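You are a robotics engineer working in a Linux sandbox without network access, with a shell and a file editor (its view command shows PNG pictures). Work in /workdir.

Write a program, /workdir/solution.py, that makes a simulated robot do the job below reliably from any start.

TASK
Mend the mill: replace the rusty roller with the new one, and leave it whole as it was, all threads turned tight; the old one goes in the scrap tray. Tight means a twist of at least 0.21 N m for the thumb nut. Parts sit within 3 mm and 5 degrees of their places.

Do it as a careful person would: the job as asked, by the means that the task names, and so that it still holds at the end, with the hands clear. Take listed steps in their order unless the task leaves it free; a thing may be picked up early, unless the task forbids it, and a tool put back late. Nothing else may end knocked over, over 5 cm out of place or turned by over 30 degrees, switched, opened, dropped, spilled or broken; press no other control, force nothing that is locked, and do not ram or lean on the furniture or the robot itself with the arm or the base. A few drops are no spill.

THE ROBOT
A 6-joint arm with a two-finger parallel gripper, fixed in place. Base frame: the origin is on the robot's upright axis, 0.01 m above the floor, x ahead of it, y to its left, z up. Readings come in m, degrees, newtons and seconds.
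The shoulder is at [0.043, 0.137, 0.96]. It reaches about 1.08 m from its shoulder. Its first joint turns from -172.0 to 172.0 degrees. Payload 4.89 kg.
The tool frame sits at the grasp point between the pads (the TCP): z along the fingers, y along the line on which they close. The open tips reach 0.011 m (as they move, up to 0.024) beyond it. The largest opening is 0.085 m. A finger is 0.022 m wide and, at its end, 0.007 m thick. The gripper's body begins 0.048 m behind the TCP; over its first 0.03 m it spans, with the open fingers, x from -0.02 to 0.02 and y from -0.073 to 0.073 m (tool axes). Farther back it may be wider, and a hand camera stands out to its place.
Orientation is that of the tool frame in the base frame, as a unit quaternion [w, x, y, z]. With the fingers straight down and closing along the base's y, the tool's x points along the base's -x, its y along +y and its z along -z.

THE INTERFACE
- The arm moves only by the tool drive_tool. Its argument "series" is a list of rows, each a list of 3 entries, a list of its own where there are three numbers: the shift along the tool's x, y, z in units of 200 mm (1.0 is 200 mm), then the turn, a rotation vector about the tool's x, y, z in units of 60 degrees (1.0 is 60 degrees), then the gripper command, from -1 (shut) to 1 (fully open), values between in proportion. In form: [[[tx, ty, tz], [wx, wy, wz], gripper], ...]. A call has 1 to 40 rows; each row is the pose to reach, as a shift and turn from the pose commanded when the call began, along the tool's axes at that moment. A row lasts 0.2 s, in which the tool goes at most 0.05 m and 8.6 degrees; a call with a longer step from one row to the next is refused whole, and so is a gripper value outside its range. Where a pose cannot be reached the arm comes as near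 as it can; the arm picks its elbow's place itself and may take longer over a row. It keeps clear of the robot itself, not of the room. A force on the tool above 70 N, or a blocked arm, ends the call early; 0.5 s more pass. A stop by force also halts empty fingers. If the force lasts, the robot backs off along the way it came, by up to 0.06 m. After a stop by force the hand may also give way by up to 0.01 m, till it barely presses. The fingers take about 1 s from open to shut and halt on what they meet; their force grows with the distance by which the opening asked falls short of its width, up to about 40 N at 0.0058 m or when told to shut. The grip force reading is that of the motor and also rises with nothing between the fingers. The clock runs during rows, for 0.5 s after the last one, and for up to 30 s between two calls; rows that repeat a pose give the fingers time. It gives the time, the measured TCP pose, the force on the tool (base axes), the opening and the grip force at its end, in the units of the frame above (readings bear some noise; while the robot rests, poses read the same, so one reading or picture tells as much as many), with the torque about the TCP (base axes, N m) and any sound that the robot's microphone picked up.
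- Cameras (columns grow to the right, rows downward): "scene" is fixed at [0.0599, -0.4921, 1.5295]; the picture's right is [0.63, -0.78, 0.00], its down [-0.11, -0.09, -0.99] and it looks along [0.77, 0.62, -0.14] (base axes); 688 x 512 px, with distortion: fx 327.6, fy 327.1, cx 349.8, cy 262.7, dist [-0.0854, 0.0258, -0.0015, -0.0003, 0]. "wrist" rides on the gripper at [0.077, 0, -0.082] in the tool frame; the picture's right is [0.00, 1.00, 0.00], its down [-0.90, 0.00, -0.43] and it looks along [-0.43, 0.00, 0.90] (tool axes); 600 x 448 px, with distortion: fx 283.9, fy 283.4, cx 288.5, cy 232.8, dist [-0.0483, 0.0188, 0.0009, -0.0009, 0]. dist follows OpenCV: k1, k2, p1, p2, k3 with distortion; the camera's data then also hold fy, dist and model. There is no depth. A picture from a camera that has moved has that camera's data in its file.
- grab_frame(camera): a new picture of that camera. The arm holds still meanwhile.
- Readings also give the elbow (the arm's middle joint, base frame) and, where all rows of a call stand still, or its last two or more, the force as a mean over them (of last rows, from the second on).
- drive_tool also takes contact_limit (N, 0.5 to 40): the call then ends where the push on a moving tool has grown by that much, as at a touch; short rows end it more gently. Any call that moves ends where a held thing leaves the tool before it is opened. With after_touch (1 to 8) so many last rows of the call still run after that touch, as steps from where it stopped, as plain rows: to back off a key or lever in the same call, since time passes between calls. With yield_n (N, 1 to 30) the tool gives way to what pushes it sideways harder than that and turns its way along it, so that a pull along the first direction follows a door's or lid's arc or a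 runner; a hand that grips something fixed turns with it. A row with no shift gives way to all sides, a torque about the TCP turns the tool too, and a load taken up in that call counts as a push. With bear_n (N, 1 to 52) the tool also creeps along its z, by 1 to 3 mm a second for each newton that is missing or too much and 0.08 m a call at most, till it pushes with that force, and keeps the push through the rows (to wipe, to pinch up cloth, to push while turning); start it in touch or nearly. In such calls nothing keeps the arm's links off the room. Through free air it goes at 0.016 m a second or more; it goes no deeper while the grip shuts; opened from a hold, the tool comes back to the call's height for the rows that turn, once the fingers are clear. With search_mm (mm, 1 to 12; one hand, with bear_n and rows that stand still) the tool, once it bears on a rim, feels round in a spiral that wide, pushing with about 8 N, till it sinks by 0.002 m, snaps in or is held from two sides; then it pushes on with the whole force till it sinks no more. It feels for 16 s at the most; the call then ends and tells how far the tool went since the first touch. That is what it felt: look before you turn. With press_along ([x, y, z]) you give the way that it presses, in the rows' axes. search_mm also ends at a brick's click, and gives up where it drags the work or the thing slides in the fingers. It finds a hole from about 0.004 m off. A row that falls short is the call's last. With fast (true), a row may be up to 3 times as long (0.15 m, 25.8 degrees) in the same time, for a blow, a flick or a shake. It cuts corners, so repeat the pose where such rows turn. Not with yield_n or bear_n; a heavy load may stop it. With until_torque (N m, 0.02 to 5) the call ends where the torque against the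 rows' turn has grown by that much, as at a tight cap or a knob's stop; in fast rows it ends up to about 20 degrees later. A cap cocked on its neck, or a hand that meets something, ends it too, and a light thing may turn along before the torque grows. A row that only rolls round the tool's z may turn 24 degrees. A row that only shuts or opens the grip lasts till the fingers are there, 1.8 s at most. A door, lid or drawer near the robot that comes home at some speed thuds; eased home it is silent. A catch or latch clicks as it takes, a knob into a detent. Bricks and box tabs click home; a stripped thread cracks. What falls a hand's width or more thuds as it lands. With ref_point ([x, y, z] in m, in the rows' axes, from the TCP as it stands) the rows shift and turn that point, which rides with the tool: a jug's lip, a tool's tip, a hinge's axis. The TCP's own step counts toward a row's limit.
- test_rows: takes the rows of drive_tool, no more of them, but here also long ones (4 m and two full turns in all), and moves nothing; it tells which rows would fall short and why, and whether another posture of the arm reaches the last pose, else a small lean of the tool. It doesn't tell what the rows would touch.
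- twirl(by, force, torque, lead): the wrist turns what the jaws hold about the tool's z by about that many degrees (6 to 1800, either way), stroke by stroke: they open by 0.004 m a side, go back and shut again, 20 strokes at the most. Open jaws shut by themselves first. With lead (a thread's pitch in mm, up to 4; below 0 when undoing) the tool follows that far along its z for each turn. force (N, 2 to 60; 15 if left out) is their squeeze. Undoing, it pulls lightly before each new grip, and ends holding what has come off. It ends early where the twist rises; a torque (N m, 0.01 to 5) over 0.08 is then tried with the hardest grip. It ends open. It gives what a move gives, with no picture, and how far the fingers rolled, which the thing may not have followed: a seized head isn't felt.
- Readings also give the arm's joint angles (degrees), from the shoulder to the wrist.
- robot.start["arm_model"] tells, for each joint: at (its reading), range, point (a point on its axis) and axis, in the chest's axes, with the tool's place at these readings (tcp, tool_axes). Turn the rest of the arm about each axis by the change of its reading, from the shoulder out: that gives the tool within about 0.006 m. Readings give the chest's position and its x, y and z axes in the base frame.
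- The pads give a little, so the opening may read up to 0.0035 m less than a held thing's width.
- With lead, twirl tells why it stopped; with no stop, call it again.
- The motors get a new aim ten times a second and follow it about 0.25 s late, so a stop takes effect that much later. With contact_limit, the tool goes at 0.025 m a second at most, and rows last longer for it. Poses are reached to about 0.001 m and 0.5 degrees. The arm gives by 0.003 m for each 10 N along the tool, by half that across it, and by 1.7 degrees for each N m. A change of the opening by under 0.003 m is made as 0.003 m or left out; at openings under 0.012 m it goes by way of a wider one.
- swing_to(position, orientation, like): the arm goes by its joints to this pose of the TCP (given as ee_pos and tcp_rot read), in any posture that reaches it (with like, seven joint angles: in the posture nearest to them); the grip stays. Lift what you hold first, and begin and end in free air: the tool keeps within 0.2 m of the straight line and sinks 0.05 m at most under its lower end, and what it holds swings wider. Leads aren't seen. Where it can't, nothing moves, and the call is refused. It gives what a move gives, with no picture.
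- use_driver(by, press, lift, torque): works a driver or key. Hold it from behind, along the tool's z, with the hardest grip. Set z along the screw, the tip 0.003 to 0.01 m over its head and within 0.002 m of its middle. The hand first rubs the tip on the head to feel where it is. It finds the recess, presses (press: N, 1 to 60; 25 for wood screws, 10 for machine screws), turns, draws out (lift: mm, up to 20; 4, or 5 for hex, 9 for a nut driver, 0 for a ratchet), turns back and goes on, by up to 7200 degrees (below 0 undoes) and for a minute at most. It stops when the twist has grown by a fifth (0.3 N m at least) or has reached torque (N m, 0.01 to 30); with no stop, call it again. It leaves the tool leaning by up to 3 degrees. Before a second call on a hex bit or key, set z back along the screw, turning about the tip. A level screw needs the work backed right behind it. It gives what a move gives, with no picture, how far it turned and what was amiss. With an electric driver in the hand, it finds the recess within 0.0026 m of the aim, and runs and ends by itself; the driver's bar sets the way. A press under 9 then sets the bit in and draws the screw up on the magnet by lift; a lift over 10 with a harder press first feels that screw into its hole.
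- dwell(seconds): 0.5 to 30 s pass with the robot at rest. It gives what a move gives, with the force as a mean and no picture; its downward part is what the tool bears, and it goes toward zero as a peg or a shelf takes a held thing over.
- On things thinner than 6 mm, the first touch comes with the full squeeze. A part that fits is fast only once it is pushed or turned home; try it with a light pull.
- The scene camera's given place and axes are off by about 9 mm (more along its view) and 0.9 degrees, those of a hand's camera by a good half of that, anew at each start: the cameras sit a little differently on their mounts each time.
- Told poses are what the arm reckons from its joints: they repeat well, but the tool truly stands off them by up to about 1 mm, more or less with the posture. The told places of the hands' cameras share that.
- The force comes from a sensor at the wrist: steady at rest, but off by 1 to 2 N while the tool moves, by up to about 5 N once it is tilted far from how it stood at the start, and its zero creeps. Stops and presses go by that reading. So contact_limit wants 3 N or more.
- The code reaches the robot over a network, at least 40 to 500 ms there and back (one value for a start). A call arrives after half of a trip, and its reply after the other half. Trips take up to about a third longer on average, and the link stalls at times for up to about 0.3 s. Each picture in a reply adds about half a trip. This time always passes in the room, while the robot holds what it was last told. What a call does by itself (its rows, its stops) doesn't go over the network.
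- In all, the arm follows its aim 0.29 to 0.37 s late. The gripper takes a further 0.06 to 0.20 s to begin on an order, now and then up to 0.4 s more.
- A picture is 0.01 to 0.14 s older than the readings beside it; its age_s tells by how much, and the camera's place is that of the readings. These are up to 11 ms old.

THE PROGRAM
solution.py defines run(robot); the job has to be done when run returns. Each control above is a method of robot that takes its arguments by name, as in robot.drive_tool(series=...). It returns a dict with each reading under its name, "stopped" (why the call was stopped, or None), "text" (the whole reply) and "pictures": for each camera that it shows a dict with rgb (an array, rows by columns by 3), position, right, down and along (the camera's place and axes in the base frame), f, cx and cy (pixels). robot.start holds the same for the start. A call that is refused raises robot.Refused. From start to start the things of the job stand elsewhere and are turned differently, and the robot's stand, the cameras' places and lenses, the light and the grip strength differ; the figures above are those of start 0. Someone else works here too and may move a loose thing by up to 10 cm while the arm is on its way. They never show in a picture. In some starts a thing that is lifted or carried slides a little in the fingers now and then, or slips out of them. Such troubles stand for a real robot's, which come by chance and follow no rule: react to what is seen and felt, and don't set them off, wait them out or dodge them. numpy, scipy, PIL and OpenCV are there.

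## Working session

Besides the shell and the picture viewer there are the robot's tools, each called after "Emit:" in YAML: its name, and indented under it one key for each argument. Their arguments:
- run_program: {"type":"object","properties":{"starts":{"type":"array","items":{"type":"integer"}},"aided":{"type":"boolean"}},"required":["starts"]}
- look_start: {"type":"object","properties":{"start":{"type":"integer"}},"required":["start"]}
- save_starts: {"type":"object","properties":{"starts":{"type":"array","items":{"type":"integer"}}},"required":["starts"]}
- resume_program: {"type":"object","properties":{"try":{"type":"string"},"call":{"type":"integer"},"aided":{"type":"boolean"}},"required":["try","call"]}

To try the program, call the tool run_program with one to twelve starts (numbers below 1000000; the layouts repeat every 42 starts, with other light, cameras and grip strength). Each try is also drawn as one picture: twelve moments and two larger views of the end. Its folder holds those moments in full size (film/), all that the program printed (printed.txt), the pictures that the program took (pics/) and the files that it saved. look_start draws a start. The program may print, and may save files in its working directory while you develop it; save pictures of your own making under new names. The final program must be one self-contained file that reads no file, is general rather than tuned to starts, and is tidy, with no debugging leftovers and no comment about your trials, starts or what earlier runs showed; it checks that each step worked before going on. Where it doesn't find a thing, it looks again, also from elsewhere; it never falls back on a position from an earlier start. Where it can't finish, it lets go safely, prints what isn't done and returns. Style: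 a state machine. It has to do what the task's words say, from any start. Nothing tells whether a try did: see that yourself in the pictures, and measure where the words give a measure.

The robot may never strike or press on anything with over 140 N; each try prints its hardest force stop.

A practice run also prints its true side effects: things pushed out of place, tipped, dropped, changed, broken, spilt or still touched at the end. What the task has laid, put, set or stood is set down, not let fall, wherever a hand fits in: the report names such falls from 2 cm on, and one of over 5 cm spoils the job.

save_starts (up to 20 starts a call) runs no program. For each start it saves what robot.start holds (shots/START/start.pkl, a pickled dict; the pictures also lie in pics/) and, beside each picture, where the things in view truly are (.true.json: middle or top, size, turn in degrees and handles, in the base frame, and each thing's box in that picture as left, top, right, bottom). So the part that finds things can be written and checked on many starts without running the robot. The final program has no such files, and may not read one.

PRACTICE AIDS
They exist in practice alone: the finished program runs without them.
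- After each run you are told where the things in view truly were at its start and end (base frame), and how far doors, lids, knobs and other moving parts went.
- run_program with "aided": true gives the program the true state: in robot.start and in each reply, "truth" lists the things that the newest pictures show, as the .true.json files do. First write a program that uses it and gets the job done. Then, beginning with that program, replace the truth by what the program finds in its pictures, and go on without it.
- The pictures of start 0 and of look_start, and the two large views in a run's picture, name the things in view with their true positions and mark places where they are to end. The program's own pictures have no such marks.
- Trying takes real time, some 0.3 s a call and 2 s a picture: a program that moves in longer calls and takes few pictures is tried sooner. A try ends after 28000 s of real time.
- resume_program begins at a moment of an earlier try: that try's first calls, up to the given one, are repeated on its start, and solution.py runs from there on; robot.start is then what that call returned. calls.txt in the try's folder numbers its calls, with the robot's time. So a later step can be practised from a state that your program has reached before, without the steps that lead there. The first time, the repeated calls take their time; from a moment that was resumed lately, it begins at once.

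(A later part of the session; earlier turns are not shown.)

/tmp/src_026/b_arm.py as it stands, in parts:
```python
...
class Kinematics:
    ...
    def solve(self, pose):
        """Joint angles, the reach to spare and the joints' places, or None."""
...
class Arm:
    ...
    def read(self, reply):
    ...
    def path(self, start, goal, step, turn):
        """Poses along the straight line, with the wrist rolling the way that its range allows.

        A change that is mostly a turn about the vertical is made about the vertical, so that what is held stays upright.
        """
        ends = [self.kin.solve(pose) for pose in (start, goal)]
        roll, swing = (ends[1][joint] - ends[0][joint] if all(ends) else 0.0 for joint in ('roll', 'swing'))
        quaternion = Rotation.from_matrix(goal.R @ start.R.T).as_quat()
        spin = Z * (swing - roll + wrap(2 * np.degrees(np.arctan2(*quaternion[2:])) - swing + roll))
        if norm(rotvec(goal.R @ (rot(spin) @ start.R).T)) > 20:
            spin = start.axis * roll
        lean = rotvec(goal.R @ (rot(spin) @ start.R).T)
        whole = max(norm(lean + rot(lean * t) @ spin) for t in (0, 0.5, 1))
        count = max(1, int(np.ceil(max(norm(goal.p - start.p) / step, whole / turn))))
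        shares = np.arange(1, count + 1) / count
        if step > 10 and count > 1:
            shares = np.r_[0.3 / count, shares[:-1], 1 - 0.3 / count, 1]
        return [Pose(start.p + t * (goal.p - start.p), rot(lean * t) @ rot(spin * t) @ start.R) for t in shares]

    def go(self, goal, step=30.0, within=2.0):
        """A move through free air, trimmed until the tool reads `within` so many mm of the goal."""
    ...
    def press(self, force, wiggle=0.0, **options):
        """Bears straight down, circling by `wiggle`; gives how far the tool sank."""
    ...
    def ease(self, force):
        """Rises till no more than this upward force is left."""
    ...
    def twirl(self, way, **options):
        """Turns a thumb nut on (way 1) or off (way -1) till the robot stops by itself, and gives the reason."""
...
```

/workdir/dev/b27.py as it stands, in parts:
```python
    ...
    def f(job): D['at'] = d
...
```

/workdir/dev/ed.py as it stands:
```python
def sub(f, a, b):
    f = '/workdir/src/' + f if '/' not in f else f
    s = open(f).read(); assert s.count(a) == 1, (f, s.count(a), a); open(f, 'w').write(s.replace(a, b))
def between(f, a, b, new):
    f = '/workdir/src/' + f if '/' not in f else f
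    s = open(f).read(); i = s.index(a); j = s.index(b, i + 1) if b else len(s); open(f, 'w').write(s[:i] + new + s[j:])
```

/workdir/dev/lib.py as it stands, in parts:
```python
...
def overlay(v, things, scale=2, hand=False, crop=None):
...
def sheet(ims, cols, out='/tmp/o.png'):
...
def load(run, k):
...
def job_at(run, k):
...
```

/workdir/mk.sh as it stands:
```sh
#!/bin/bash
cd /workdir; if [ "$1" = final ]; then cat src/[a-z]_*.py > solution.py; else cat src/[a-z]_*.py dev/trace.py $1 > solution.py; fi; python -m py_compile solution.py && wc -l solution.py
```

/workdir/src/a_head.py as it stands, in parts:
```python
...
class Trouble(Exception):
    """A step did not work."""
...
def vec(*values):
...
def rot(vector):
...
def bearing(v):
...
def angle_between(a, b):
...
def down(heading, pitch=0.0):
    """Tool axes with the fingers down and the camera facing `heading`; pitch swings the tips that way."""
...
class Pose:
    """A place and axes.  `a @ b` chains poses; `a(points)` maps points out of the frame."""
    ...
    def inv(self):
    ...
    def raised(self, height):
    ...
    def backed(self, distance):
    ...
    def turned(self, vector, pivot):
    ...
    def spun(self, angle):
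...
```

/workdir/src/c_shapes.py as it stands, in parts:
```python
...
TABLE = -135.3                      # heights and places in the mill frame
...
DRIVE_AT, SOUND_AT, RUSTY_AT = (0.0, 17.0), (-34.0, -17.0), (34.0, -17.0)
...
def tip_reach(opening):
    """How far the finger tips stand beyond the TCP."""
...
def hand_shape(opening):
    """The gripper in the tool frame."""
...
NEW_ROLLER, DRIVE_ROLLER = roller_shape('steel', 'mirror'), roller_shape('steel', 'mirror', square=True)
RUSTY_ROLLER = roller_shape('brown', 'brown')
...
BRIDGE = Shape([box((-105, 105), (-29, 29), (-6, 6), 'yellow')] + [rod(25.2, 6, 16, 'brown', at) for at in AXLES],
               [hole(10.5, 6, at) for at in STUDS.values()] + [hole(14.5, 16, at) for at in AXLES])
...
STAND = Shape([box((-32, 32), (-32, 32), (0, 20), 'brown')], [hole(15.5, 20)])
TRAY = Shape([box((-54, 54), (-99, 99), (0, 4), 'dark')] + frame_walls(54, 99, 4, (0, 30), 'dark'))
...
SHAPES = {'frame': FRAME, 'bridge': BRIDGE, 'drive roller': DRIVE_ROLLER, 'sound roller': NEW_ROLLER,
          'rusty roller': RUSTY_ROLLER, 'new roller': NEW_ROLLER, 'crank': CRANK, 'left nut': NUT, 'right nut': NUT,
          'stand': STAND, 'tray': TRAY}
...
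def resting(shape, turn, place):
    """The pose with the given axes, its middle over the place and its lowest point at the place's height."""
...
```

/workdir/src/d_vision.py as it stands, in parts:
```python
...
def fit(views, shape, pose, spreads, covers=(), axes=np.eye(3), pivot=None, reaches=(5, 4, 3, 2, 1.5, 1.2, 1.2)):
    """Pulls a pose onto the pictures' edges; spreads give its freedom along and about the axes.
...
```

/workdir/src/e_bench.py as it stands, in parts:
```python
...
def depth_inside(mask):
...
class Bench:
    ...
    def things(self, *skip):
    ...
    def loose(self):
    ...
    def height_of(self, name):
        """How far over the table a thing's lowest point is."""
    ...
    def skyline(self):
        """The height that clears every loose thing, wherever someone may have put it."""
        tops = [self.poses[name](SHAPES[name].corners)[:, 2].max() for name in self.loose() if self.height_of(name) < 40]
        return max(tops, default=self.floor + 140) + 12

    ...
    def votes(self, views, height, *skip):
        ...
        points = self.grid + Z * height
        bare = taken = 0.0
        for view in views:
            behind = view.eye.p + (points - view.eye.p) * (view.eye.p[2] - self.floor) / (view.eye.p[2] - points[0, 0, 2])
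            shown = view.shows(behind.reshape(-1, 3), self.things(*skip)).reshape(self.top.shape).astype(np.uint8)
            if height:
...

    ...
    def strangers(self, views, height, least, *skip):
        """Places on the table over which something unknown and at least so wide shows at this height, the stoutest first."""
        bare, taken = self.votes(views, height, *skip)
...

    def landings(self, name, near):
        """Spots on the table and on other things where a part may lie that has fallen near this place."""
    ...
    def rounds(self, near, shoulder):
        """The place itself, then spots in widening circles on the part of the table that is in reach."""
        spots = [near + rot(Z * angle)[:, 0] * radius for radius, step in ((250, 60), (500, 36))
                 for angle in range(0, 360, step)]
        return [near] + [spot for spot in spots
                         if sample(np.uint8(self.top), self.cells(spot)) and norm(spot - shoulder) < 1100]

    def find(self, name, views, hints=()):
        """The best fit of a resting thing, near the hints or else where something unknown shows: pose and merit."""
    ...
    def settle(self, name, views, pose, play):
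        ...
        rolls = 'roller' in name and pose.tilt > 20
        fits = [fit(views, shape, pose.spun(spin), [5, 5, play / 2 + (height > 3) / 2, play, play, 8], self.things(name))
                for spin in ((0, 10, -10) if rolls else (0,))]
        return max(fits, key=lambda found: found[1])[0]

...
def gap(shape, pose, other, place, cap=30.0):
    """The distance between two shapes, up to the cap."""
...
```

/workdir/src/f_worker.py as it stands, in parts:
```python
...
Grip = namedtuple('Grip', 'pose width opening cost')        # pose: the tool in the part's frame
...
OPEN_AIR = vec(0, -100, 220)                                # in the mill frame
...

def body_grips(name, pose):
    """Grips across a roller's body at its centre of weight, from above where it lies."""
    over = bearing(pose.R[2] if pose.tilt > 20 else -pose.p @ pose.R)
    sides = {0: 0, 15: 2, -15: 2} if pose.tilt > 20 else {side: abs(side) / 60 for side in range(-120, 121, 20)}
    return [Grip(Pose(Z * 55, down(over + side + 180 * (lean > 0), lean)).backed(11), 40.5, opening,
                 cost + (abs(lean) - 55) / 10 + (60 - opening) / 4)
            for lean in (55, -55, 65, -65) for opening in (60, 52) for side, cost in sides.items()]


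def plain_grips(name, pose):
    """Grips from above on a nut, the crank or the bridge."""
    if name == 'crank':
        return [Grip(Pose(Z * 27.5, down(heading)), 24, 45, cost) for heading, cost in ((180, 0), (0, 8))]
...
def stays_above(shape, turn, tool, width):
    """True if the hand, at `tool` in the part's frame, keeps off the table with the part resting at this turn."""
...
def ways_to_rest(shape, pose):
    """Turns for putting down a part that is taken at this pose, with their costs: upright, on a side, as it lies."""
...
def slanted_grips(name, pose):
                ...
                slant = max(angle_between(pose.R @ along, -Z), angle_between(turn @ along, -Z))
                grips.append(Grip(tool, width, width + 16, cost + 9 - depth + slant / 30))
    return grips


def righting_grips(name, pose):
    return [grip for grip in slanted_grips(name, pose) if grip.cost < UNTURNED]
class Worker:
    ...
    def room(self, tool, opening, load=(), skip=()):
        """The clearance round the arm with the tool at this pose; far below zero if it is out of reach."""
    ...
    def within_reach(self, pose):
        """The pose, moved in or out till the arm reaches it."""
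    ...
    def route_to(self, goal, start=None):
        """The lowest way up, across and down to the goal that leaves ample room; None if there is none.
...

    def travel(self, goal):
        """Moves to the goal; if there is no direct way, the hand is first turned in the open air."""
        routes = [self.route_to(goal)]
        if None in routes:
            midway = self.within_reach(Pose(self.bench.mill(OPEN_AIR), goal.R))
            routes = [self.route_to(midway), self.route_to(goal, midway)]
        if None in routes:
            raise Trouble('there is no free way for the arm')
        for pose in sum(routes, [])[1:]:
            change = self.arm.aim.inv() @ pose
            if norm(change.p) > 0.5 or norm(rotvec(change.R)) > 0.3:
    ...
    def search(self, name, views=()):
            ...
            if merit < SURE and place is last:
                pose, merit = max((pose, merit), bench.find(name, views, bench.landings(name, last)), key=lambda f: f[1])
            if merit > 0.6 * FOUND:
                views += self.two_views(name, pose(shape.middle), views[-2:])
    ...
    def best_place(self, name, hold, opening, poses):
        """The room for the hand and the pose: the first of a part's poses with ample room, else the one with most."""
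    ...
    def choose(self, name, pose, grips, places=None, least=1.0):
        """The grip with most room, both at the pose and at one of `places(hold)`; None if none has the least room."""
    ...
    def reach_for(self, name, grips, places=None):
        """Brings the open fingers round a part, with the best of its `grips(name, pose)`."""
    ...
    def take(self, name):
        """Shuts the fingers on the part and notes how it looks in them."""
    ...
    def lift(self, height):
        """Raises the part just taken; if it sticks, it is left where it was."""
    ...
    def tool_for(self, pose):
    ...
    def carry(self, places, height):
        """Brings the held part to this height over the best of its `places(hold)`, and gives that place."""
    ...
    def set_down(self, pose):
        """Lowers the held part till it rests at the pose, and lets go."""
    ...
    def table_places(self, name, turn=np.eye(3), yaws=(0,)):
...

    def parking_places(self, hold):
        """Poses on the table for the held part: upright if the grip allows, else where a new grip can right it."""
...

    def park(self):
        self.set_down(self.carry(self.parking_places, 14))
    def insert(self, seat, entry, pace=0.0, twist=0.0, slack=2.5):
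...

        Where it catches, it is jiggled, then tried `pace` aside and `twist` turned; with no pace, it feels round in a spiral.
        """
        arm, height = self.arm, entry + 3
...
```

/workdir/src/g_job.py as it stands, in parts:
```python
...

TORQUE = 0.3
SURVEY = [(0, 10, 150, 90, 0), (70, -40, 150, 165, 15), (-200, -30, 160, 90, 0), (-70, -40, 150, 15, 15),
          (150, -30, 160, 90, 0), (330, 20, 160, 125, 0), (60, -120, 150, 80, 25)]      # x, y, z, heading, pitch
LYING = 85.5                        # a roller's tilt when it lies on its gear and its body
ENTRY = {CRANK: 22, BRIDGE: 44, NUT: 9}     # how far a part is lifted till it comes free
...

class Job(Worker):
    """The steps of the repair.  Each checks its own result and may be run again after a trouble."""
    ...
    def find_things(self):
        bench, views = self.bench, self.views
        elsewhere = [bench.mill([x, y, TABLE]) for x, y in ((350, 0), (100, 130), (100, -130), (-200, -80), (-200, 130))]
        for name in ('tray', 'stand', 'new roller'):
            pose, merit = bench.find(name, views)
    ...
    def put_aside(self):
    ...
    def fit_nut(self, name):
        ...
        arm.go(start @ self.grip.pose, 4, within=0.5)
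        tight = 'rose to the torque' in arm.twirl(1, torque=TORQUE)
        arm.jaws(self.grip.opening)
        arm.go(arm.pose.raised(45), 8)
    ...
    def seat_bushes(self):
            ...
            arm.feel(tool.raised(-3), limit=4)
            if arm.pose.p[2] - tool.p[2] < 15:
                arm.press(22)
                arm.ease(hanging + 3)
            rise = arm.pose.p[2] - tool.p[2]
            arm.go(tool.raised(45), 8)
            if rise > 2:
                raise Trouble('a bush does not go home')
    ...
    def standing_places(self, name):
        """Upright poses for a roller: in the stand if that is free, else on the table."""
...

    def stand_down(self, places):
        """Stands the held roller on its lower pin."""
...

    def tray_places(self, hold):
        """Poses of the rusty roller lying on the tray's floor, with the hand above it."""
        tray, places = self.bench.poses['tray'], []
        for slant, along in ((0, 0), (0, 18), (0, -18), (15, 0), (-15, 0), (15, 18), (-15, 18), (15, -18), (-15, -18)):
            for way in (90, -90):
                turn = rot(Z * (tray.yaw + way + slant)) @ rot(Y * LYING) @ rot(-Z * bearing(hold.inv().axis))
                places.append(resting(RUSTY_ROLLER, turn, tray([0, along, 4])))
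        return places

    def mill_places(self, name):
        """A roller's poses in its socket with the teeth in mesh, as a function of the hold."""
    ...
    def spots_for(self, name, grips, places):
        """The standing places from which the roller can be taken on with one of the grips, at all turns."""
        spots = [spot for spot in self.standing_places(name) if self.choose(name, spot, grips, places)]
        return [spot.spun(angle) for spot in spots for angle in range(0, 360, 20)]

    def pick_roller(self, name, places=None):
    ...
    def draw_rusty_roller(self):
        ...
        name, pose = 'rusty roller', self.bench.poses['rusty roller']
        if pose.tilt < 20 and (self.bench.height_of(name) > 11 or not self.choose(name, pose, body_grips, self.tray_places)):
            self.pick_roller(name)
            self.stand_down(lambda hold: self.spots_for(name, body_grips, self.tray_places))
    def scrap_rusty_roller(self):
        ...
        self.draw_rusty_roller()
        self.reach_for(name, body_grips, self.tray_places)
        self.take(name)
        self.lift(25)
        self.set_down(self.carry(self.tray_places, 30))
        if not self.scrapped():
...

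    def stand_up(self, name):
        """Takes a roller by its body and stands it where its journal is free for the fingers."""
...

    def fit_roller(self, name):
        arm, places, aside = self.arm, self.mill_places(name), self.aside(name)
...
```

View /tmp/o.png

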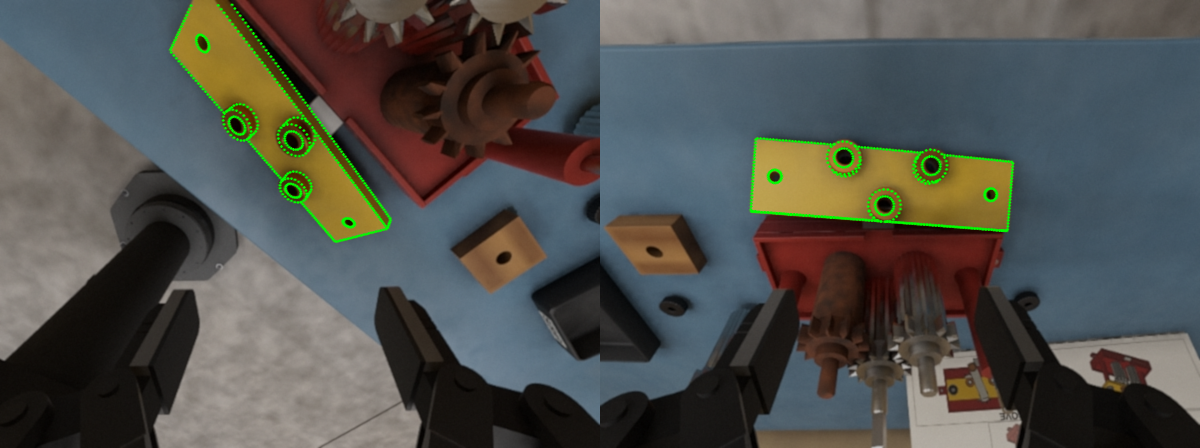

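```bash
cd /workdir && cp -r src /tmp/src_029 && cat > /tmp/e.py <<'E'
exec(open('/workdir/dev/ed.py').read())
sub('g_job.py', 'TORQUE = 0.3\n', 'TORQUE = 0.36                       # N m asked of the wrist for a nut\n')
sub('g_job.py', """        tight = 'rose to the torque' in arm.twirl(1, torque=TORQUE)
""", """        tight = 'rose to the torque' in arm.twirl(1, torque=TORQUE)
""")
between('g_job.py', "            if arm.pose.p[2] - tool.p[2] < 15:\n", "            arm.go(tool.raised(45), 8)\n            if rise", """            for force in (22, 35, 45, None):
                arm.ease(hanging + 3)
                rise = arm.pose.p[2] - tool.p[2]
                if not (force and 0.8 < rise < 15):
                    break
                arm.press(force)
""")
# body grips
between('f_worker.py', 'def body_grips', 'def plain_grips', '''def body_grips(name, pose):
    """Grips across a roller's body at its centre of weight, from above where it lies."""
    lies = pose.tilt > 20
    over = bearing(pose.R[2] if lies else -pose.p @ pose.R)
    sides = {0: 0, 15: 2, -15: 2} if lies else {side: abs(side) / 60 for side in range(-120, 121, 20)}
    leans = {55: 0, 65: 1, 80: 8, 95: 9, 115: 10} if lies else {55: 0, 65: 1}
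    return [Grip(Pose(Z * 55, down(over + side + 180 * (way > 0), way * lean)).backed(11), 40.5, opening,
                 sides[side] + leans[lean] + (60 - opening) / 4)
            for lean, way, opening, side in product(leans, (1, -1), (60, 52), sides)]


''')
sub('f_worker.py', """                grips.append(Grip(tool, width, width + 16, cost + 9 - depth + slant / 30))
    return grips
""", """                grips.append(Grip(tool, width, width + 16, cost + 9 - depth + slant / 30))
    if shape is BRIDGE:     # as the last resort, by the middle bush
        grips += [Grip(Pose([*DRIVE_AT, 8 + tip_reach(25)], down(heading)), 25.2, 40, 65) for heading in (90, -90)]
    return grips
""")
between('f_worker.py', '    def travel(self', '        for pose in sum(routes', '''    def travel(self, goal):
        """Moves to the goal; if there is no direct way, by way of the open air."""
        routes = [self.route_to(goal)]
        for axes in (goal.R, self.arm.aim.R):
            if None in routes:
                midway = self.within_reach(Pose(self.bench.mill(OPEN_AIR), axes))
                routes = [self.route_to(midway), self.route_to(goal, midway)]
        if None in routes:
            raise Trouble('there is no free way for the arm')
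''')
between('f_worker.py', '    def parking_places', '    def park(self', '''    def handy(self, poses, grips=None, places=None):
        """The first few of the poses to which the held part can be brought, and taken on with one of the grips."""
        name, opening = self.held, self.grip.opening
        return list(islice((pose for pose in poses if self.best_place(name, self.hold, opening, [pose])[0] > 4
                            and self.route_to(self.tool_for(pose.raised(40)))
                            and (not grips or self.choose(name, pose, grips, places, least=7))), 8))

    def parking_places(self, hold):
        """Poses on the table for the held part: upright if the grip allows, else where a new grip can right it."""
        name, shape, grip = self.held, SHAPES[self.held], self.grip
        for turn, _ in ways_to_rest(shape, self.taken_from):
            yaw = bearing(self.arm.pose.R[:, 1]) - bearing(turn @ grip.pose.R[:, 1])
            poses = self.table_places(name, turn, yaw + vec(0, 45, -45, 90, -90, 135, -135, 180))
            if angle_between(grip.pose.axis, -Z) < 1:
                return poses
            if stays_above(shape, turn, grip.pose, grip.width):
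                poses = self.handy(poses, righting_grips if Pose(R=turn).tilt > 45 else None)
                if poses:
                    return poses
        return []

''')
between('g_job.py', '    def tray_places', '    def mill_places', '''    def tray_places(self, hold):
        """Poses of the rusty roller lying on the tray's floor, with the hand above it."""
        tray = self.bench.poses['tray']
        return [resting(RUSTY_ROLLER, rot(Z * (tray.yaw + way + slant)) @ laid_down(hold), tray([0, along, 4]))
                for slant, along, way in product((0, 15, -15), (0, 18, -18), (90, -90))]

''')
sub('g_job.py', '''class Job(Worker):''', '''def laid_down(hold):
    """The axes of a roller that lies along x under the hand that holds it."""
    return rot(Y * LYING) @ rot(-Z * bearing(hold.inv().axis))


class Job(Worker):''')
between('g_job.py', '    def stand_up', '    def fit_roller', '''    def pick_by_body(self, name, places=None):
        self.reach_for(name, body_grips, places)
        self.take(name)
        self.lift(25)

    def stand_up(self, name):
        """Stands a roller where its journal is free for the fingers; out of a tight spot it is first laid elsewhere."""
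        spots, pose = self.spots_for(name, journal_grips, self.mill_places(name)), self.bench.poses[name]
        if pose.tilt > 20 and not self.choose(name, pose, body_grips, lambda hold: spots):
            self.pick_by_body(name)
            self.set_down(self.carry(lambda hold: self.handy(
                self.table_places(name, laid_down(hold), range(0, 360, 45)), body_grips, lambda hold: spots), 14))
            spots = self.spots_for(name, journal_grips, self.mill_places(name))
        self.pick_by_body(name, lambda hold: spots)
        self.stand_down(lambda hold: self.spots_for(name, journal_grips, self.mill_places(name)))

''')
sub('g_job.py', '''        self.reach_for(name, body_grips, self.tray_places)
        self.take(name)
        self.lift(25)
''', '''        self.pick_by_body(name, self.tray_places)
''')
sub('e_bench.py', '''"""The place itself, then spots''', '''"""The place itself, twice, then spots''')
sub('e_bench.py', '''        return [near] + [spot for spot in spots
                         if sample''', '''        return [near, near] + [spot for spot in spots
                               if sample''')
E
python /tmp/e.py; grep -n "def put_aside" -A8 src/g_job.py; awk 'length > 120 {print FILENAME": "FNR": "length}' src/*.py; grep -n "DROP\|TRUE" runs/029_start{16,17,30}/log.txt | cut -c1-150
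```

```text
160:    def put_aside(self):
161-        name = self.held
162-        if 'roller' in name:
163-            self.stand_down(lambda hold: [spot.spun(a) for spot in self.standing_places(name) for a in range(0, 360, 20)])
164-        else:
165-            self.park()
166-
167-    def fit_nut(self, name):
168-        arm, bench = self.arm, self.bench
src/b_arm.py: 88: 121
src/d_vision.py: 175: 121
src/e_bench.py: 62: 121
src/e_bench.py: 83: 122
src/e_bench.py: 114: 125
src/e_bench.py: 189: 121
src/f_worker.py: 248: 121
src/f_worker.py: 456: 126
src/g_job.py: 87: 121
src/g_job.py: 163: 122
src/g_job.py: 289: 125
runs/029_start16/log.txt:56: 163  695s p24   DROP bridge [-71.7 -65.1  51. ] y0.0 t0.1
runs/029_start16/log.txt:60: 166  702s p24    TRUE bridge (array([ -69.8, -123.7, -118.7]), 180)
runs/029_start16/log.txt:159: 415 1206s p76   DROP new roller [180.3   6.  -75.3] y38.0 t0.5
runs/029_start16/log.txt:162: 418 1212s p76    TRUE new roller (array([ 252.8,   91. , -110.7]), 85)
runs/029_start17/log.txt:20:  54  111s p13   DROP crank [ -0.  112.   47.9] y-75.0 t2.6
runs/029_start17/log.txt:23:  57  118s p13    TRUE crank (array([  87.4,  355.7, -122.3]), 89)
runs/029_start17/log.txt:66: 173  754s p27   DROP rusty roller [  34.3  -16.8 -104.9] y0.3 t0.2
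runs/029_start17/log.txt:69: 176  760s p27    TRUE rusty roller (array([ 33.4, -17.2, -52.3]), 0)
runs/029_start30/log.txt:53: 157  709s p22   DROP bridge [-63.1 -32.7  51.1] y-6.2 t0.1
runs/029_start30/log.txt:57: 160  714s p22    TRUE bridge (array([ -83.7, -128.1, -118.2]), 179)
runs/029_start30/log.txt:114: 302 1090s p55   DROP bridge [-35.8  -5.4  61. ] y23.1 t0.1
runs/029_start30/log.txt:118: 305 1098s p55    TRUE bridge (array([  -7.1, -100.2, -113.2]), 36)
```

```bash
cd /workdir && cat > /tmp/e.py <<'E'
exec(open('/workdir/dev/ed.py').read())
between('g_job.py', "            for force in (22, 35, 45, None):\n", "            arm.go(tool.raised(45), 8)\n            if rise", """            arm.ease(hanging + 3)
            for force in (22, 35, 45):
                if 0.8 < arm.pose.p[2] - tool.p[2] < 15:
                    arm.press(force)
                    arm.ease(hanging + 3)
            rise = arm.pose.p[2] - tool.p[2]
""")
between('g_job.py', '    def put_aside', '    def fit_nut', '''    def put_aside(self):
        name = self.held
        if 'roller' not in name:
            self.park()
        elif self.taken_from.tilt > 20:
            self.set_down(self.carry(lambda hold: self.handy(self.lying_places(name, hold)), 14))
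        else:
            self.stand_down(lambda hold: all_turns(self.standing_places(name)))

''')
sub('g_job.py', '''class Job(Worker):''', '''def all_turns(poses):
    return [pose.spun(angle) for pose in poses for angle in range(0, 360, 20)]


class Job(Worker):''')
sub('g_job.py', '''        spots = [spot for spot in self.standing_places(name) if self.choose(name, spot, grips, places)]
        return [spot.spun(angle) for spot in spots for angle in range(0, 360, 20)]
''', '''        return all_turns([spot for spot in self.standing_places(name) if self.choose(name, spot, grips, places)])
''')
sub('g_job.py', '''    def stand_down(self, places):''', '''    def lying_places(self, name, hold):
        return self.table_places(name, laid_down(hold), range(0, 360, 45))

    def stand_down(self, places):''')
sub('g_job.py', '''            self.set_down(self.carry(lambda hold: self.handy(
                self.table_places(name, laid_down(hold), range(0, 360, 45)), body_grips, lambda hold: spots), 14))
''', '''            places = self.handy(self.lying_places(name, self.hold), body_grips, lambda hold: spots)
            self.set_down(self.carry(lambda hold: places, 14))
''')
sub('g_job.py', '''        elsewhere = [bench.mill([x, y, TABLE]) for x, y in ((350, 0), (100, 130), (100, -130), (-200, -80), (-200, 130))]
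''', '''        elsewhere = [bench.mill([x, y, TABLE]) for x, y in SECOND_LOOKS]
''')
sub('g_job.py', "LYING = 85.5", "SECOND_LOOKS = [(350, 0), (100, 130), (100, -130), (-200, -80), (-200, 130)]           # spots on the table\nLYING = 85.5")
sub('g_job.py', '''        if pose.tilt < 20 and (self.bench.height_of(name) > 11 or not self.choose(name, pose, body_grips, self.tray_places)):
''', '''        on_table = self.bench.height_of(name) < 11
        if pose.tilt < 20 and not (on_table and self.choose(name, pose, body_grips, self.tray_places)):
''')
sub('b_arm.py', "A change that is mostly a turn about the vertical is made about the vertical, so that what is held stays upright.", "A turn that is mostly about the vertical is made about the vertical, so that what is held stays upright.")
sub('e_bench.py', '''        tops = [self.poses[name](SHAPES[name].corners)[:, 2].max() for name in self.loose() if self.height_of(name) < 40]
''', '''        names = [name for name in self.loose() if self.height_of(name) < 40]
        tops = [self.poses[name](SHAPES[name].corners)[:, 2].max() for name in names]
''')
sub('e_bench.py', '''            behind = view.eye.p + (points - view.eye.p) * (view.eye.p[2] - self.floor) / (view.eye.p[2] - points[0, 0, 2])
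''', '''            eye_height = view.eye.p[2] - self.floor
            behind = view.eye.p + (points - view.eye.p) * eye_height / (eye_height - height)
''')
sub('e_bench.py', "Places on the table over which something unknown and at least so wide shows at this height, the stoutest first.", "Places over which something unknown and at least so wide shows at this height, the stoutest first.")
sub('e_bench.py', '''        fits = [fit(views, shape, pose.spun(spin), [5, 5, play / 2 + (height > 3) / 2, play, play, 8], self.things(name))
                for spin in ((0, 10, -10) if rolls else (0,))]
''', '''        freedom = [5, 5, play / 2 + (height > 3) / 2, play, play, 8]
        fits = [fit(views, shape, pose.spun(spin), freedom, self.things(name))
                for spin in ((0, 10, -10) if rolls else (0,))]
''')
sub('f_worker.py', '''                pose, merit = max((pose, merit), bench.find(name, views, bench.landings(name, last)), key=lambda f: f[1])
''', '''                landed = bench.find(name, views, bench.landings(name, last))
                pose, merit = landed if landed[1] > merit else (pose, merit)
''')
sub('f_worker.py', '''        Where it catches, it is jiggled, then tried `pace` aside and `twist` turned; with no pace, it feels round in a spiral.
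''', '''        Where it catches, it is jiggled, then tried `pace` aside and `twist` turned.
        With no pace, it feels round in a spiral.
''')
E
python /tmp/e.py; cat src/d_vision.py
```

```text
# ---------------------------------------------------------------- seeing

FINGER_COLOUR, TABLE_COLOUR = vec(1.05, 1.0, 0.95), vec(0.78, 1.0, 1.2)     # in neutral light


def sample(image, pixels, border=cv2.BORDER_CONSTANT, how=cv2.INTER_LINEAR):
    """Values of an image at pixel places of any array shape."""
    flat = np.clip(pixels.reshape(-1, 2), -9, 9999).astype(np.float32)
    count = len(flat)
    flat = np.pad(flat, ((0, 512 - count % 512), (0, 0))).reshape(-1, 512, 2)
    values = cv2.remap(image, flat, None, how, borderMode=border)
    return values.reshape(-1, *image.shape[2:])[:count].reshape(pixels.shape[:-1] + image.shape[2:])


class View:
    """A picture with its camera and what rides on the tool.

    `mount` corrects the camera's told place and lens; `gains` balance its colours.
    """

    def __init__(self, picture, riders, mount, gains=None):
        left, _, right = np.linalg.svd(np.array([picture['right'], picture['down'], picture['along']]).T)
        self.told = Pose(np.array(picture['position']) * 1000, left @ right)
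        self.picture, self.riders = picture, riders
        self.image = cv2.GaussianBlur(picture['rgb'].astype(np.float32), (0, 0), 0.7)
        self.size = vec(*self.image.shape[1::-1])
        self.ridges = {}
        self.remount(mount)
        self.sort_colours(FINGER_COLOUR / self.finger_colour() if gains is None else gains)

    def remount(self, mount):
        self.eye = self.told @ Pose(mount[:3], rot(mount[3:6]))
        self.focal = vec(self.picture['f'], self.picture.get('fy', self.picture['f'])) * (1 + mount[6] / 100)

    def finger_colour(self):
        hand, tool = self.riders[0]
        pixels = self.project(tool(hand.skin[hand.skin[:, 2] > -55, :3]))
        colours = sample(self.image, pixels[((pixels > 0) & (pixels < self.size - 1)).all(1)])
        return colours[colours.sum(1) <= np.percentile(colours.sum(1), 60)].mean(0) + 0.1

    def sort_colours(self, gains):
        balanced = self.image * np.float32(gains / gains.mean() / 255)
        hue, sat, value = cv2.split(cv2.cvtColor(balanced, cv2.COLOR_RGB2HSV))
        hue = wrap(hue - 120) + 120
        bright = np.percentile(value[:int(self.size[1] * 0.65)], 60)
        masks = dict(yellow=(hue > 35) & (hue < 75) & (sat > 0.4) & (value > 0.2),
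                     red=(hue > -25) & (hue < 11) & (sat > 0.4) & (value > 0.1),
                     brown=(hue > 8) & (hue < 40) & (sat > 0.2) & (value > 0.1),
                     table=(abs(hue - 210) < 22) & (sat > 0.2) & (value > 0.25 * bright),
                     dark=(value < 0.6 * bright) & (sat < 0.25),
                     steel=(sat < 0.2) & (value > 0.4 * bright))
        self.masks = {name: mask.astype(np.uint8) for name, mask in masks.items()}

    def project(self, points):
        local = (points - self.eye.p) @ self.eye.R
        depth = np.maximum(local[..., 2], 1.0)
        x, y = np.clip(local[..., 0] / depth, -3, 3), np.clip(local[..., 1] / depth, -3, 3)
        k1, k2, p1, p2, k3 = self.picture.get('dist', np.zeros(5))
        r = x * x + y * y
        gain = 1 + r * (k1 + r * (k2 + r * k3))
        flat = np.stack([x * gain + 2 * p1 * x * y + p2 * (r + 2 * x * x),
                         y * gain + p1 * (r + 2 * y * y) + 2 * p2 * x * y], -1)
        return np.where(r[..., None] < 3, flat * self.focal + (self.picture['cx'], self.picture['cy']), -99.0)

    def swept(self, points, shifts):
        """The points' pixels under each of many small shifts."""
        pixels = self.project(points + np.vstack([np.eye(3), np.zeros(3)])[:, None]).astype(np.float32)
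        return pixels[3] + np.tensordot(np.float32(shifts), pixels[:3] - pixels[3], 1)

    def shows(self, points, covers=()):
        """Which points lie in the picture and behind neither the hand nor the covering things."""
        pixels = self.project(points)
        seen = ((pixels > 4) & (pixels < self.size - 5)).all(1)
        for shape, pose in [*self.riders, *covers]:
            back = pose.inv()
            seen[seen] = ~shape.hides(back(self.eye.p), back(points[seen]))
        return seen

    def edges_of(self, shape, pose, stride=1):
        """The edge samples that the shape turns to the camera."""
        eye, edges = pose.inv()(self.eye.p), shape.edges
        sight = eye - edges[:, :3]
        first, second = (sight * edges[:, 6:9]).sum(1) > 0, (sight * edges[:, 9:12]).sum(1) > 0
        across = np.linalg.norm(np.cross(unit(sight), edges[:, 3:6]), axis=1) > 0.25
        edges = edges[np.where(edges[:, 12] > 0, first != second, first | second) & across][::stride]
        return edges[~shape.hides(eye, edges[:, :3])]

    def skin_of(self, shape, pose):
        """The face samples that the shape turns to the camera, and their colours."""
        eye = pose.inv()(self.eye.p)
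        facing = (unit(eye - shape.skin[:, :3]) * shape.skin[:, 3:]).sum(1) > 0.45
        index = np.flatnonzero(facing & (shape.colours != 'mirror'))
        index = index[::max(1, len(index) // 60)]
        index = index[~shape.hides(eye, shape.skin[index, :3])]
        return shape.skin[index, :3], shape.colours[index]

    def outline(self, edges, pose):
        """Pixels of edge samples and the directions across them."""
        pixels = self.project(pose(edges[:, :3]))
        along = unit(self.project(pose(edges[:, :3] + 0.5 * edges[:, 3:6])) - pixels)
        return pixels, np.c_[along[:, 1], -along[:, 0]]

    def snap(self, pixels, across, reach):
        """The offset to the likeliest image edge across each sample, and its strength."""
        steps = np.arange(-np.ceil(1.6 * reach) - 1.5, np.ceil(1.6 * reach) + 1.6, 0.5)
        profile = sample(self.image, pixels[:, None] + steps[:, None] * across[:, None],
                         cv2.BORDER_REPLICATE, cv2.INTER_CUBIC)
        slope = np.linalg.norm(profile[:, 2:] - profile[:, :-2], axis=2)
        before, at, after = slope[:, :-2], slope[:, 1:-1], slope[:, 2:]
        merit = np.sqrt(at) * ((at >= before) & (at > after)) * np.exp(-0.5 * (steps[2:-2] / reach) ** 2)
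        best = np.arange(len(pixels)), merit.argmax(1)
        bend = np.minimum(before[best] - 2 * at[best] + after[best], -1e-6)
        offset = steps[2:-2][best[1]] + 0.25 * np.clip((before[best] - after[best]) / bend, -1, 1)
        return offset, np.where(merit[best] > 0, at[best], 0.0)

    def ridge_maps(self, blur):
        """For eight directions, how much more edge there is near each pixel than across them, in 150ths."""
        if blur not in self.ridges:
            dx, dy = (cv2.Sobel(self.image, -1, *order) / 8 for order in ((1, 0), (0, 1)))
            xx, yy, xy = (dx * dx).sum(2), (dy * dy).sum(2), (dx * dy).sum(2)
            strength, way = (xx + yy) / (xx + yy + 8.0 ** 2), np.arctan2(2 * xy, xx - yy)
            maps = (strength * (((1 + np.cos(way - k * np.pi / 4)) / 2) ** 4 - 0.2) for k in range(8))
            self.ridges[blur] = np.array([np.int8(np.round(150 * cv2.GaussianBlur(m, (0, 0), blur))) for m in maps])
        return self.ridges[blur]

    def likeness(self, shape, pose, shifts, covers=(), blur=1.5):
        """How well edges and colours agree with the shape at each shift of the pose, and what share shows."""
        edges = self.edges_of(shape, pose, stride=max(1, len(shape.edges) // 700))
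        skin, colours = self.skin_of(shape, pose)
        seen, bare = self.shows(pose(edges[:, :3]), covers), self.shows(pose(skin), covers)
        if seen.sum() < 8 or bare.sum() < 4:
            return np.zeros(len(shifts)), 0.0
        edges, skin, colours = edges[seen], skin[bare], colours[bare]
        across = self.outline(edges, pose)[1]
        way = np.round(np.arctan2(across[:, 1], across[:, 0]) * 8 / np.pi).astype(int) % 8
        pixels = np.clip(self.swept(pose(edges[:, :3]), shifts) + 0.5, 0, np.float32(self.size - 1)).astype(np.int32)
        lines = self.ridge_maps(blur)[way, pixels[..., 1], pixels[..., 0]].mean(1) / 150
        pixels = self.swept(pose(skin), shifts)
        paint = sum(sample(self.masks[c], pixels[:, colours == c]).sum(1) for c in set(colours)) / len(skin)
        table = sample(self.masks['table'], pixels).mean(1)
        return np.maximum(lines, 0) * (1.2 + paint - table), float(seen.mean())


def likeness(views, shape, pose, covers=(), shifts=np.zeros((1, 3)), blur=1.5):
    """The agreement of several views with a shape; a thing that few views show counts for less."""
    scores = [view.likeness(shape, pose, shifts, covers, blur) for view in views]
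    return sum(score * share for score, share in scores) / (sum(share for _, share in scores) + 0.1 * len(views))


def matches(view, shape, pose, covers, reach):
    """Model points, the image edges found for them, the directions across these, and weights."""
    edges = view.edges_of(shape, pose)
    edges = edges[view.shows(pose(edges[:, :3]), covers)]
    if len(edges) == 0:
        return np.zeros((0, 3)), np.zeros((0, 2)), np.zeros((0, 2)), np.zeros(0)
    pixels, across = view.outline(edges, pose)
    offset, strength = view.snap(pixels, across, reach)
    return edges[:, :3], pixels + offset[:, None] * across, across, np.clip((strength - 3) / 12, 0, 1)


def misfit(view, pose, match):
    points, found, across, _ = match
    return ((view.project(pose(points)) - found) * across).sum(1)


def robust_step(errors_of, values, weights, spreads, scale):
    """Reweighted Gauss-Newton steps on pixel errors, with a prior of the given spreads round zero."""
    errors = errors_of(values)
    slopes = np.array([(errors_of(values + 0.02 * e) - errors) / 0.02 for e in np.eye(len(values))]).T
    prior, step = 1 / np.square(spreads), np.zeros(len(values))
    for _ in range(6):
        trust = weights / (1 + ((errors + slopes @ step) / scale) ** 2) ** 2 / max(scale, 0.7) ** 2
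        step = -np.linalg.solve(slopes.T * trust @ slopes + np.diag(prior), slopes.T @ (trust * errors) + prior * values)
    return values + step


def fit(views, shape, pose, spreads, covers=(), axes=np.eye(3), pivot=None, reaches=(5, 4, 3, 2, 1.5, 1.2, 1.2)):
    """Pulls a pose onto the pictures' edges; spreads give its freedom along and about the axes.

    Returns the pose and the share of its visible edges that lie on image edges.
    """
    pivot = pose(shape.middle) if pivot is None else pivot

    def moved(v):
        return pose.turned(axes @ v[3:], pivot).shifted(axes @ v[:3])

    def errors_of(v):
        return np.concatenate([misfit(view, moved(v), match) for view, match in zip(views, found)])

    values = np.zeros(6)
    for reach in reaches:
        found = [matches(view, shape, moved(values), covers, reach) for view in views]
        weights = np.concatenate([match[3] for match in found])
        if len(weights) < 10:
            return pose, 0.0
        values = robust_step(errors_of, values, weights, np.maximum(spreads, 1e-3), reach * 0.7)
    return moved(values), float(np.mean(weights * (abs(errors_of(values)) < 1.2)))


def calibrate(views, mill, mount, height_spread):
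    """Fits the mill's place and the camera's mount to views of the whole mill."""
    def state(v):
        for view in views:
            view.remount(v[4:])
        return mill.shifted(v[:3]).spun(v[3])

    def errors_of(v):
        pose = state(v)
        return np.concatenate([misfit(view, pose @ seat, match) for view, seat, match in found])

    values, spreads = np.r_[np.zeros(4), mount], [30, 30, height_spread, 10, 5, 5, 5, 0.6, 0.6, 0.6, 0.3]
    for reach in (9, 7, 5, 3, 2, 1.5, 1.2, 1.2):
        pose, found = state(values), []
        for name in ('bridge', 'frame', *STUDS):
            shape, seat = SHAPES[name], SEATS[name]
            covers = [(SHAPES[other], pose @ SEATS[other]) for other in SEATS if other != name]
            found += [(view, seat, matches(view, shape, pose @ seat, covers, reach)) for view in views]
        weights = np.concatenate([match[3] for _, _, match in found])
        values = robust_step(errors_of, values, weights, spreads, reach * 0.7)
    agreement = float(np.mean(weights * (abs(errors_of(values)) < 1.2)))
    return state(values), values[4:], agreement


def ground_grid(frame, xs, ys, z, cell):
    x, y = np.meshgrid(np.arange(*xs, cell), np.arange(*ys, cell))
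    return frame(np.stack([x, y, np.full(x.shape, float(z))], -1))


def spot_mill(views):
    """The merit and rough pose of the likeliest yellow bridge over a red base."""
    lead = views[0]
    yellow = cv2.morphologyEx(lead.masks['yellow'], cv2.MORPH_OPEN, np.ones((3, 3)))
    count, _, stats, centres = cv2.connectedComponentsWithStats(yellow)
    plate = np.array([(x, y, 6.0) for x in np.linspace(-100, 100, 21) for y in (-24, -8, 8, 24)])
    plate = plate[np.hypot(abs(plate[:, 0]) - 88, plate[:, 1]) > 18]
    rim = np.array([(x, y, 0.0) for x in np.linspace(-110, 110, 12) for y in (-42, 42)]
                   + [(x, y, 0.0) for x in (-117, 117) for y in np.linspace(-28, 28, 8)])
    nuts = np.array([(x + dx, dy, 18.0) for x in (-88, 88) for dx in (-7, 7) for dy in (-7, 7)])
    base = np.array([(x, y, -105.0) for x in np.linspace(-100, 100, 9) for y in (-52, -30, 0, 30, 52)])
    blurred = [{name: cv2.GaussianBlur(np.float32(view.masks[name]), (0, 0), 2) for name in ('yellow', 'red', 'dark')}
               for view in views]

    def merit(places, yaw):
        def share(colour, points):
            spots = points @ rot(Z * yaw).T + places[:, None]
            return np.mean([sample(soft[colour], view.project(spots)).mean(1) for view, soft in zip(views, blurred)], 0)
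        score = (share('yellow', plate) - share('yellow', rim) + 0.3 * share('dark', nuts)
                 + 0.5 * np.minimum(share('red', base), 0.6))
        return score * ((places[:, 2] > BENCH_RANGE[0]) & (places[:, 2] < BENCH_RANGE[1]))

    best = (0.0, Pose())
    offsets = ground_grid(Pose(), (-72, 73), (-72, 73), 0, 12).reshape(-1, 3)
    for blob in sorted(range(1, count), key=lambda k: -stats[k, 4])[:4]:
        ray = lead.eye.R @ np.r_[(centres[blob] - (lead.picture['cx'], lead.picture['cy'])) / lead.focal, 1]
        if stats[blob, 4] < 60 or ray[2] > -0.2:
            continue
        places = np.vstack([lead.eye.p + ray / ray[2] * (z - lead.eye.p[2]) + offsets
                            for z in np.arange(BENCH_RANGE[0] + 12, BENCH_RANGE[1], 25)])
        scores = np.array([merit(places, yaw) for yaw in range(0, 180, 10)])
        turn, place = np.unravel_index(scores.argmax(), scores.shape)
        first = np.r_[places[place], turn * 10]
        found = minimize(lambda v: -merit(v[None, :3], v[3])[0], first, method='Nelder-Mead',
                         options=dict(initial_simplex=first + np.vstack([np.zeros(4), 8 * np.eye(4)]), xatol=0.5))
        if -found.fun > best[0]:
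            best = (-found.fun, Pose(found.x[:3]).spun(found.x[3]))
    return best


def spot_bridge(views, place):
    """Rough poses of the bridge lying anyhow near a place on the table, from its yellow outline alone."""
    plate = vec(*product(np.linspace(-101, 101, 17), np.linspace(-26, 26, 6), (-5, 5)))
    faces = vec(58 * 12, 210 * 12, 210 * 58)
    yellow = [cv2.GaussianBlur(np.maximum(view.masks['yellow'], 0.4 * view.masks['brown']) - 0.5, (0, 0), 2)
              for view in views]

    def loss(values):
        middles, turns = values[:3].T + place, Rotation.from_euler('xyz', values[3:].T, degrees=True).as_matrix()
        points, total = plate @ turns.transpose(0, 2, 1) + middles[:, None], 0.0
        for view, mask in zip(views, yellow):
            sight = middles - view.eye.p
            area = abs(unit(sight)[:, None] @ turns)[:, 0] @ faces / np.square(sight).sum(1)
            total -= area * sample(mask, view.project(points)).mean(1)
        return total

    bounds, found = vec((-250, 250), (-250, 250), (0, 190), (-90, 90), (-90, 90), (-90, 90)), []
    for seed in range(3):
        trials = np.random.default_rng(seed).uniform(*bounds.T, (100000, 6))
        hits = sum(sample(mask, view.project(trials[:, :3] + place)) for view, mask in zip(views, yellow))
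        found.append(differential_evolution(
            loss, bounds, strategy='randtobest1bin', maxiter=80, init=trials[np.argsort(-hits)[:200]], seed=seed,
            polish=False, vectorized=True, updating='deferred').x)
    return [Pose(v[:3] + place, Rotation.from_euler('xyz', v[3:], degrees=True).as_matrix() @ rot(flip * 180))
            for v in found for flip in (0 * X, X, Y, Z)]
```

```bash
cd /workdir && cat > /tmp/e.py <<'E'
exec(open('/workdir/dev/ed.py').read())
sub('d_vision.py', '''        step = -np.linalg.solve(slopes.T * trust @ slopes + np.diag(prior), slopes.T @ (trust * errors) + prior * values)
''', '''        pull = slopes.T * trust
        step = -np.linalg.solve(pull @ slopes + np.diag(prior), pull @ errors + prior * values)
''')
E
python /tmp/e.py; awk 'length > 120 {print FILENAME": "FNR": "length}' src/*.py; cat > dev/t6.py <<'E'
exec(open('/workdir/dev/lib.py').read())
j, v = job_at('029_start16', 98); b = j.bench; b.inland = depth_inside(b.top); a = j.arm; name = 'new roller'
pose = b.poses[name]; spots = j.spots_for(name, journal_grips, j.mill_places(name))
t = time.time(); print(j.choose(name, pose, body_grips, lambda h: spots), time.time() - t)
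g = j.choose(name, pose, body_grips); print(g, angle_between((pose @ g.pose).axis, -Z), j.best_place(name, g.pose.inv(), g.opening, [pose])[0])
j.grip, j.held, j.hold, j.taken_from = g, name, g.pose.inv(), b.poses.pop(name); a.pose = a.aim = (pose @ g.pose).raised(25); a.width = 40.5
t = time.time(); ps = j.handy(j.lying_places(name, j.hold), body_grips, lambda h: spots); print([b.mill.inv()(p(NEW_ROLLER.middle)).round() for p in ps], time.time() - t)
j, v = job_at('029_start30', 73); b = j.bench; b.inland = depth_inside(b.top); g = j.choose('bridge', b.poses['bridge'], slanted_grips); print(g and g.width)
E
python dev/t6.py; python dev/t5.py
```

```text
None 0.12051534652709961
left nut [-117.13   92.2  -127.09] yaw -137 tilt 178 r 802
 grips 134 0.2s 0.2s cost 47.1 width 29.2 slant 2 room 12.0
 place room 12.0 2.8s route True
left nut [-200.     30.   -127.78] yaw -137 tilt 178 r 763
 grips 134 0.2s 0.2s cost 28.6 width 29.2 slant 49 room 12.0
 place room 7.448129128102892 6.9s route True
left nut [-200.     10.   -120.54] yaw -32 tilt 90 r 744
 grips 172 0.1s 0.1s cost 7.0 width 29.2 slant 30 room 12.0
 place room 12.0 1.6s route True
 upright
crank [ -53.82  247.84 -121.91] yaw -152 tilt 91 r 953
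 grips 201 0.3s 0.2s cost 40.0 width 26 slant 1 room 12.0
 place room 12.0 11.2s route True
crank [ 205.4    60.81 -122.54] yaw 73 tilt 91 r 790
 grips 201 0.1s 0.1s cost 4.7 width 26 slant 41 room 12.0
 place room 5.095999755900152 5.7s route True
 upright
crank [ 175.09  103.44 -123.51] yaw 127 tilt 90 r 825
 grips 203 0.1s 0.2s cost 40.0 width 26 slant 1 room 12.0
 place room 12.0 13.7s route True
crank [ 213.45   65.89 -122.62] yaw 82 tilt 90 r 797
 grips 203 0.1s 0.1s cost 9.0 width 26 slant 30 room 10.5
 place room 12.0 8.5s route True
 uprightTraceback (most recent call last):
  File "/workdir/dev/t6.py", line 5, in <module>
    g = j.choose(name, pose, body_grips); print(g, angle_between((pose @ g.pose).axis, -Z), j.best_place(name, g.pose.inv(), g.opening, [pose])[0])
                                                                         ^^^^^^
AttributeError: 'NoneType' object has no attribute 'pose'
```

```bash
cd /workdir && cat > dev/t7.py <<'E'
exec(open('/workdir/dev/lib.py').read())
j, v = job_at('029_start16', 98); b = j.bench; b.inland = depth_inside(b.top); a = j.arm; name = 'new roller'
pose = b.poses[name]
for o in ('stand', 'tray'): print(o, gap(NEW_ROLLER, pose, SHAPES[o], b.poses[o]))
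def rooms(g):
    tool = pose @ g.pose
    return [round(float(j.room(c, g.opening, skip=(name,))), 1) for c in (tool, tool.backed(45), tool.raised(35))]
for g in sorted(body_grips(name, pose), key=lambda g: -min(rooms(g)))[:5]: print(g.opening, g.cost, rooms(g), [round(float(gap(hand_shape(g.opening), pose @ g.pose, SHAPES[o], b.poses[o])),1) for o in ('stand', 'tray')])
sheet([overlay(load('029_start16', k), [(NEW_ROLLER, pose), (STAND, b.poses['stand']), (TRAY, b.poses['tray'])], 1) for k in (97, 98)], 2)
j, v = job_at('029_start30', 73); b = j.bench; b.inland = depth_inside(b.top); g = j.choose('bridge', b.poses['bridge'], slanted_grips); print(g and g.width)
E
python dev/t7.py
```

```text
stand 21.291990280151367
tray 1.7519092559814453
60 10.0 [-3.8, 30.0, 23.3] [30.0, -3.8]
60 10.0 [-3.8, 30.0, 23.3] [30.0, -3.8]
60 11.0 [-3.8, 30.0, 25.9] [30.0, -3.8]
60 11.0 [-3.8, 30.0, 25.9] [30.0, -3.8]
60 12.0 [-3.8, 25.1, 18.8] [30.0, -3.8]
25.2
```

View /tmp/o.png

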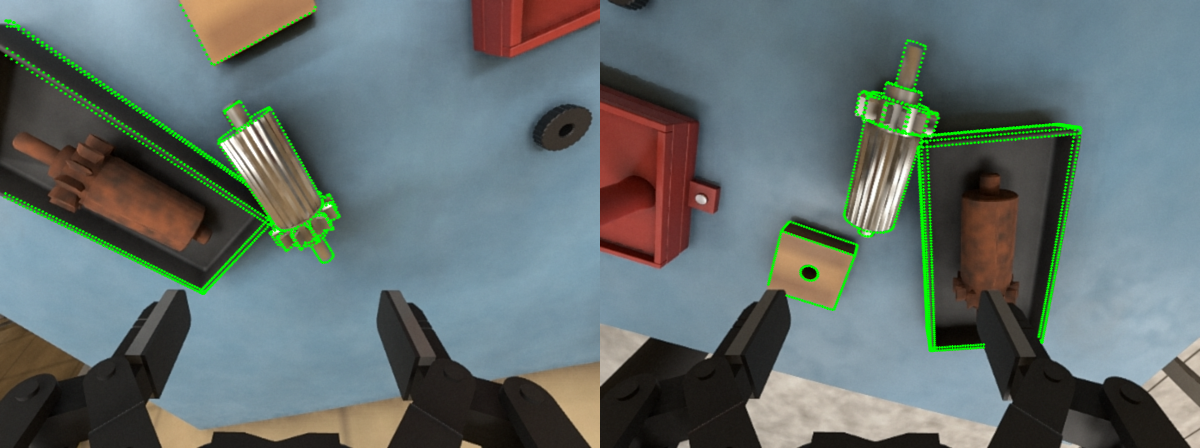

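```bash
cd /workdir && cat > /tmp/e.py <<'E'
exec(open('/workdir/dev/ed.py').read())
between('f_worker.py', 'def body_grips', 'def plain_grips', '''def body_grips(name, pose):
    """Grips across a roller's body at its centre of weight; where it lies, from above or shallow and askew."""
    if pose.tilt > 20:
        over, leans = bearing(pose.R[2]), {55: 0, 65: 1, 80: 8, 95: 9, 115: 10}
        sides = [(0, 11, 0), (15, 11, 2), (-15, 11, 2), (30, 17, 6), (-30, 17, 6)]
    else:
        over, leans = bearing(-pose.p @ pose.R), {55: 0, 65: 1}
        sides = [(side, 11, abs(side) / 60) for side in range(-120, 121, 20)]
    return [Grip(Pose(Z * 55, down(over + side + 180 * (way > 0), way * lean)).backed(back), 40.5, opening,
                 cost + leans[lean] + (60 - opening) / 4)
            for lean, way, opening, (side, back, cost) in product(leans, (1, -1), (60, 52), sides)]


''')
E
python /tmp/e.py; python dev/t7.py; python dev/t6.py
```

```text
stand 21.291990280151367
tray 1.7519092559814453
60 14.0 [5.4, 30.0, 30.0] [30.0, 5.4]
60 14.0 [5.4, 30.0, 30.0] [30.0, 5.4]
52 16.0 [3.1, 30.0, 30.0] [30.0, 3.1]
52 16.0 [3.1, 30.0, 30.0] [30.0, 3.1]
52 18.0 [2.6, 30.0, 30.0] [23.3, 2.6]
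25.2
None 0.20253920555114746
Grip(pose=<__main__.Pose object at 0x7f591fc2c470>, width=40.5, opening=60, cost=14.0) 30.284893747791497 5.3741912841796875
[array([ 140., -130., -110.]), array([ 120., -130., -110.]), array([ 100., -130., -110.]), array([  60., -130., -110.]), array([ 140., -130., -110.]), array([ 120., -130., -110.]), array([  80., -130., -110.]), array([ 180.,   90., -110.])] 3.1360023021698
25.2
```

```bash
cd /workdir && ./mk.sh "dev/which.py dev/inject.py dev/slips.py dev/b27.py"
```

```text
2141 solution.py
```

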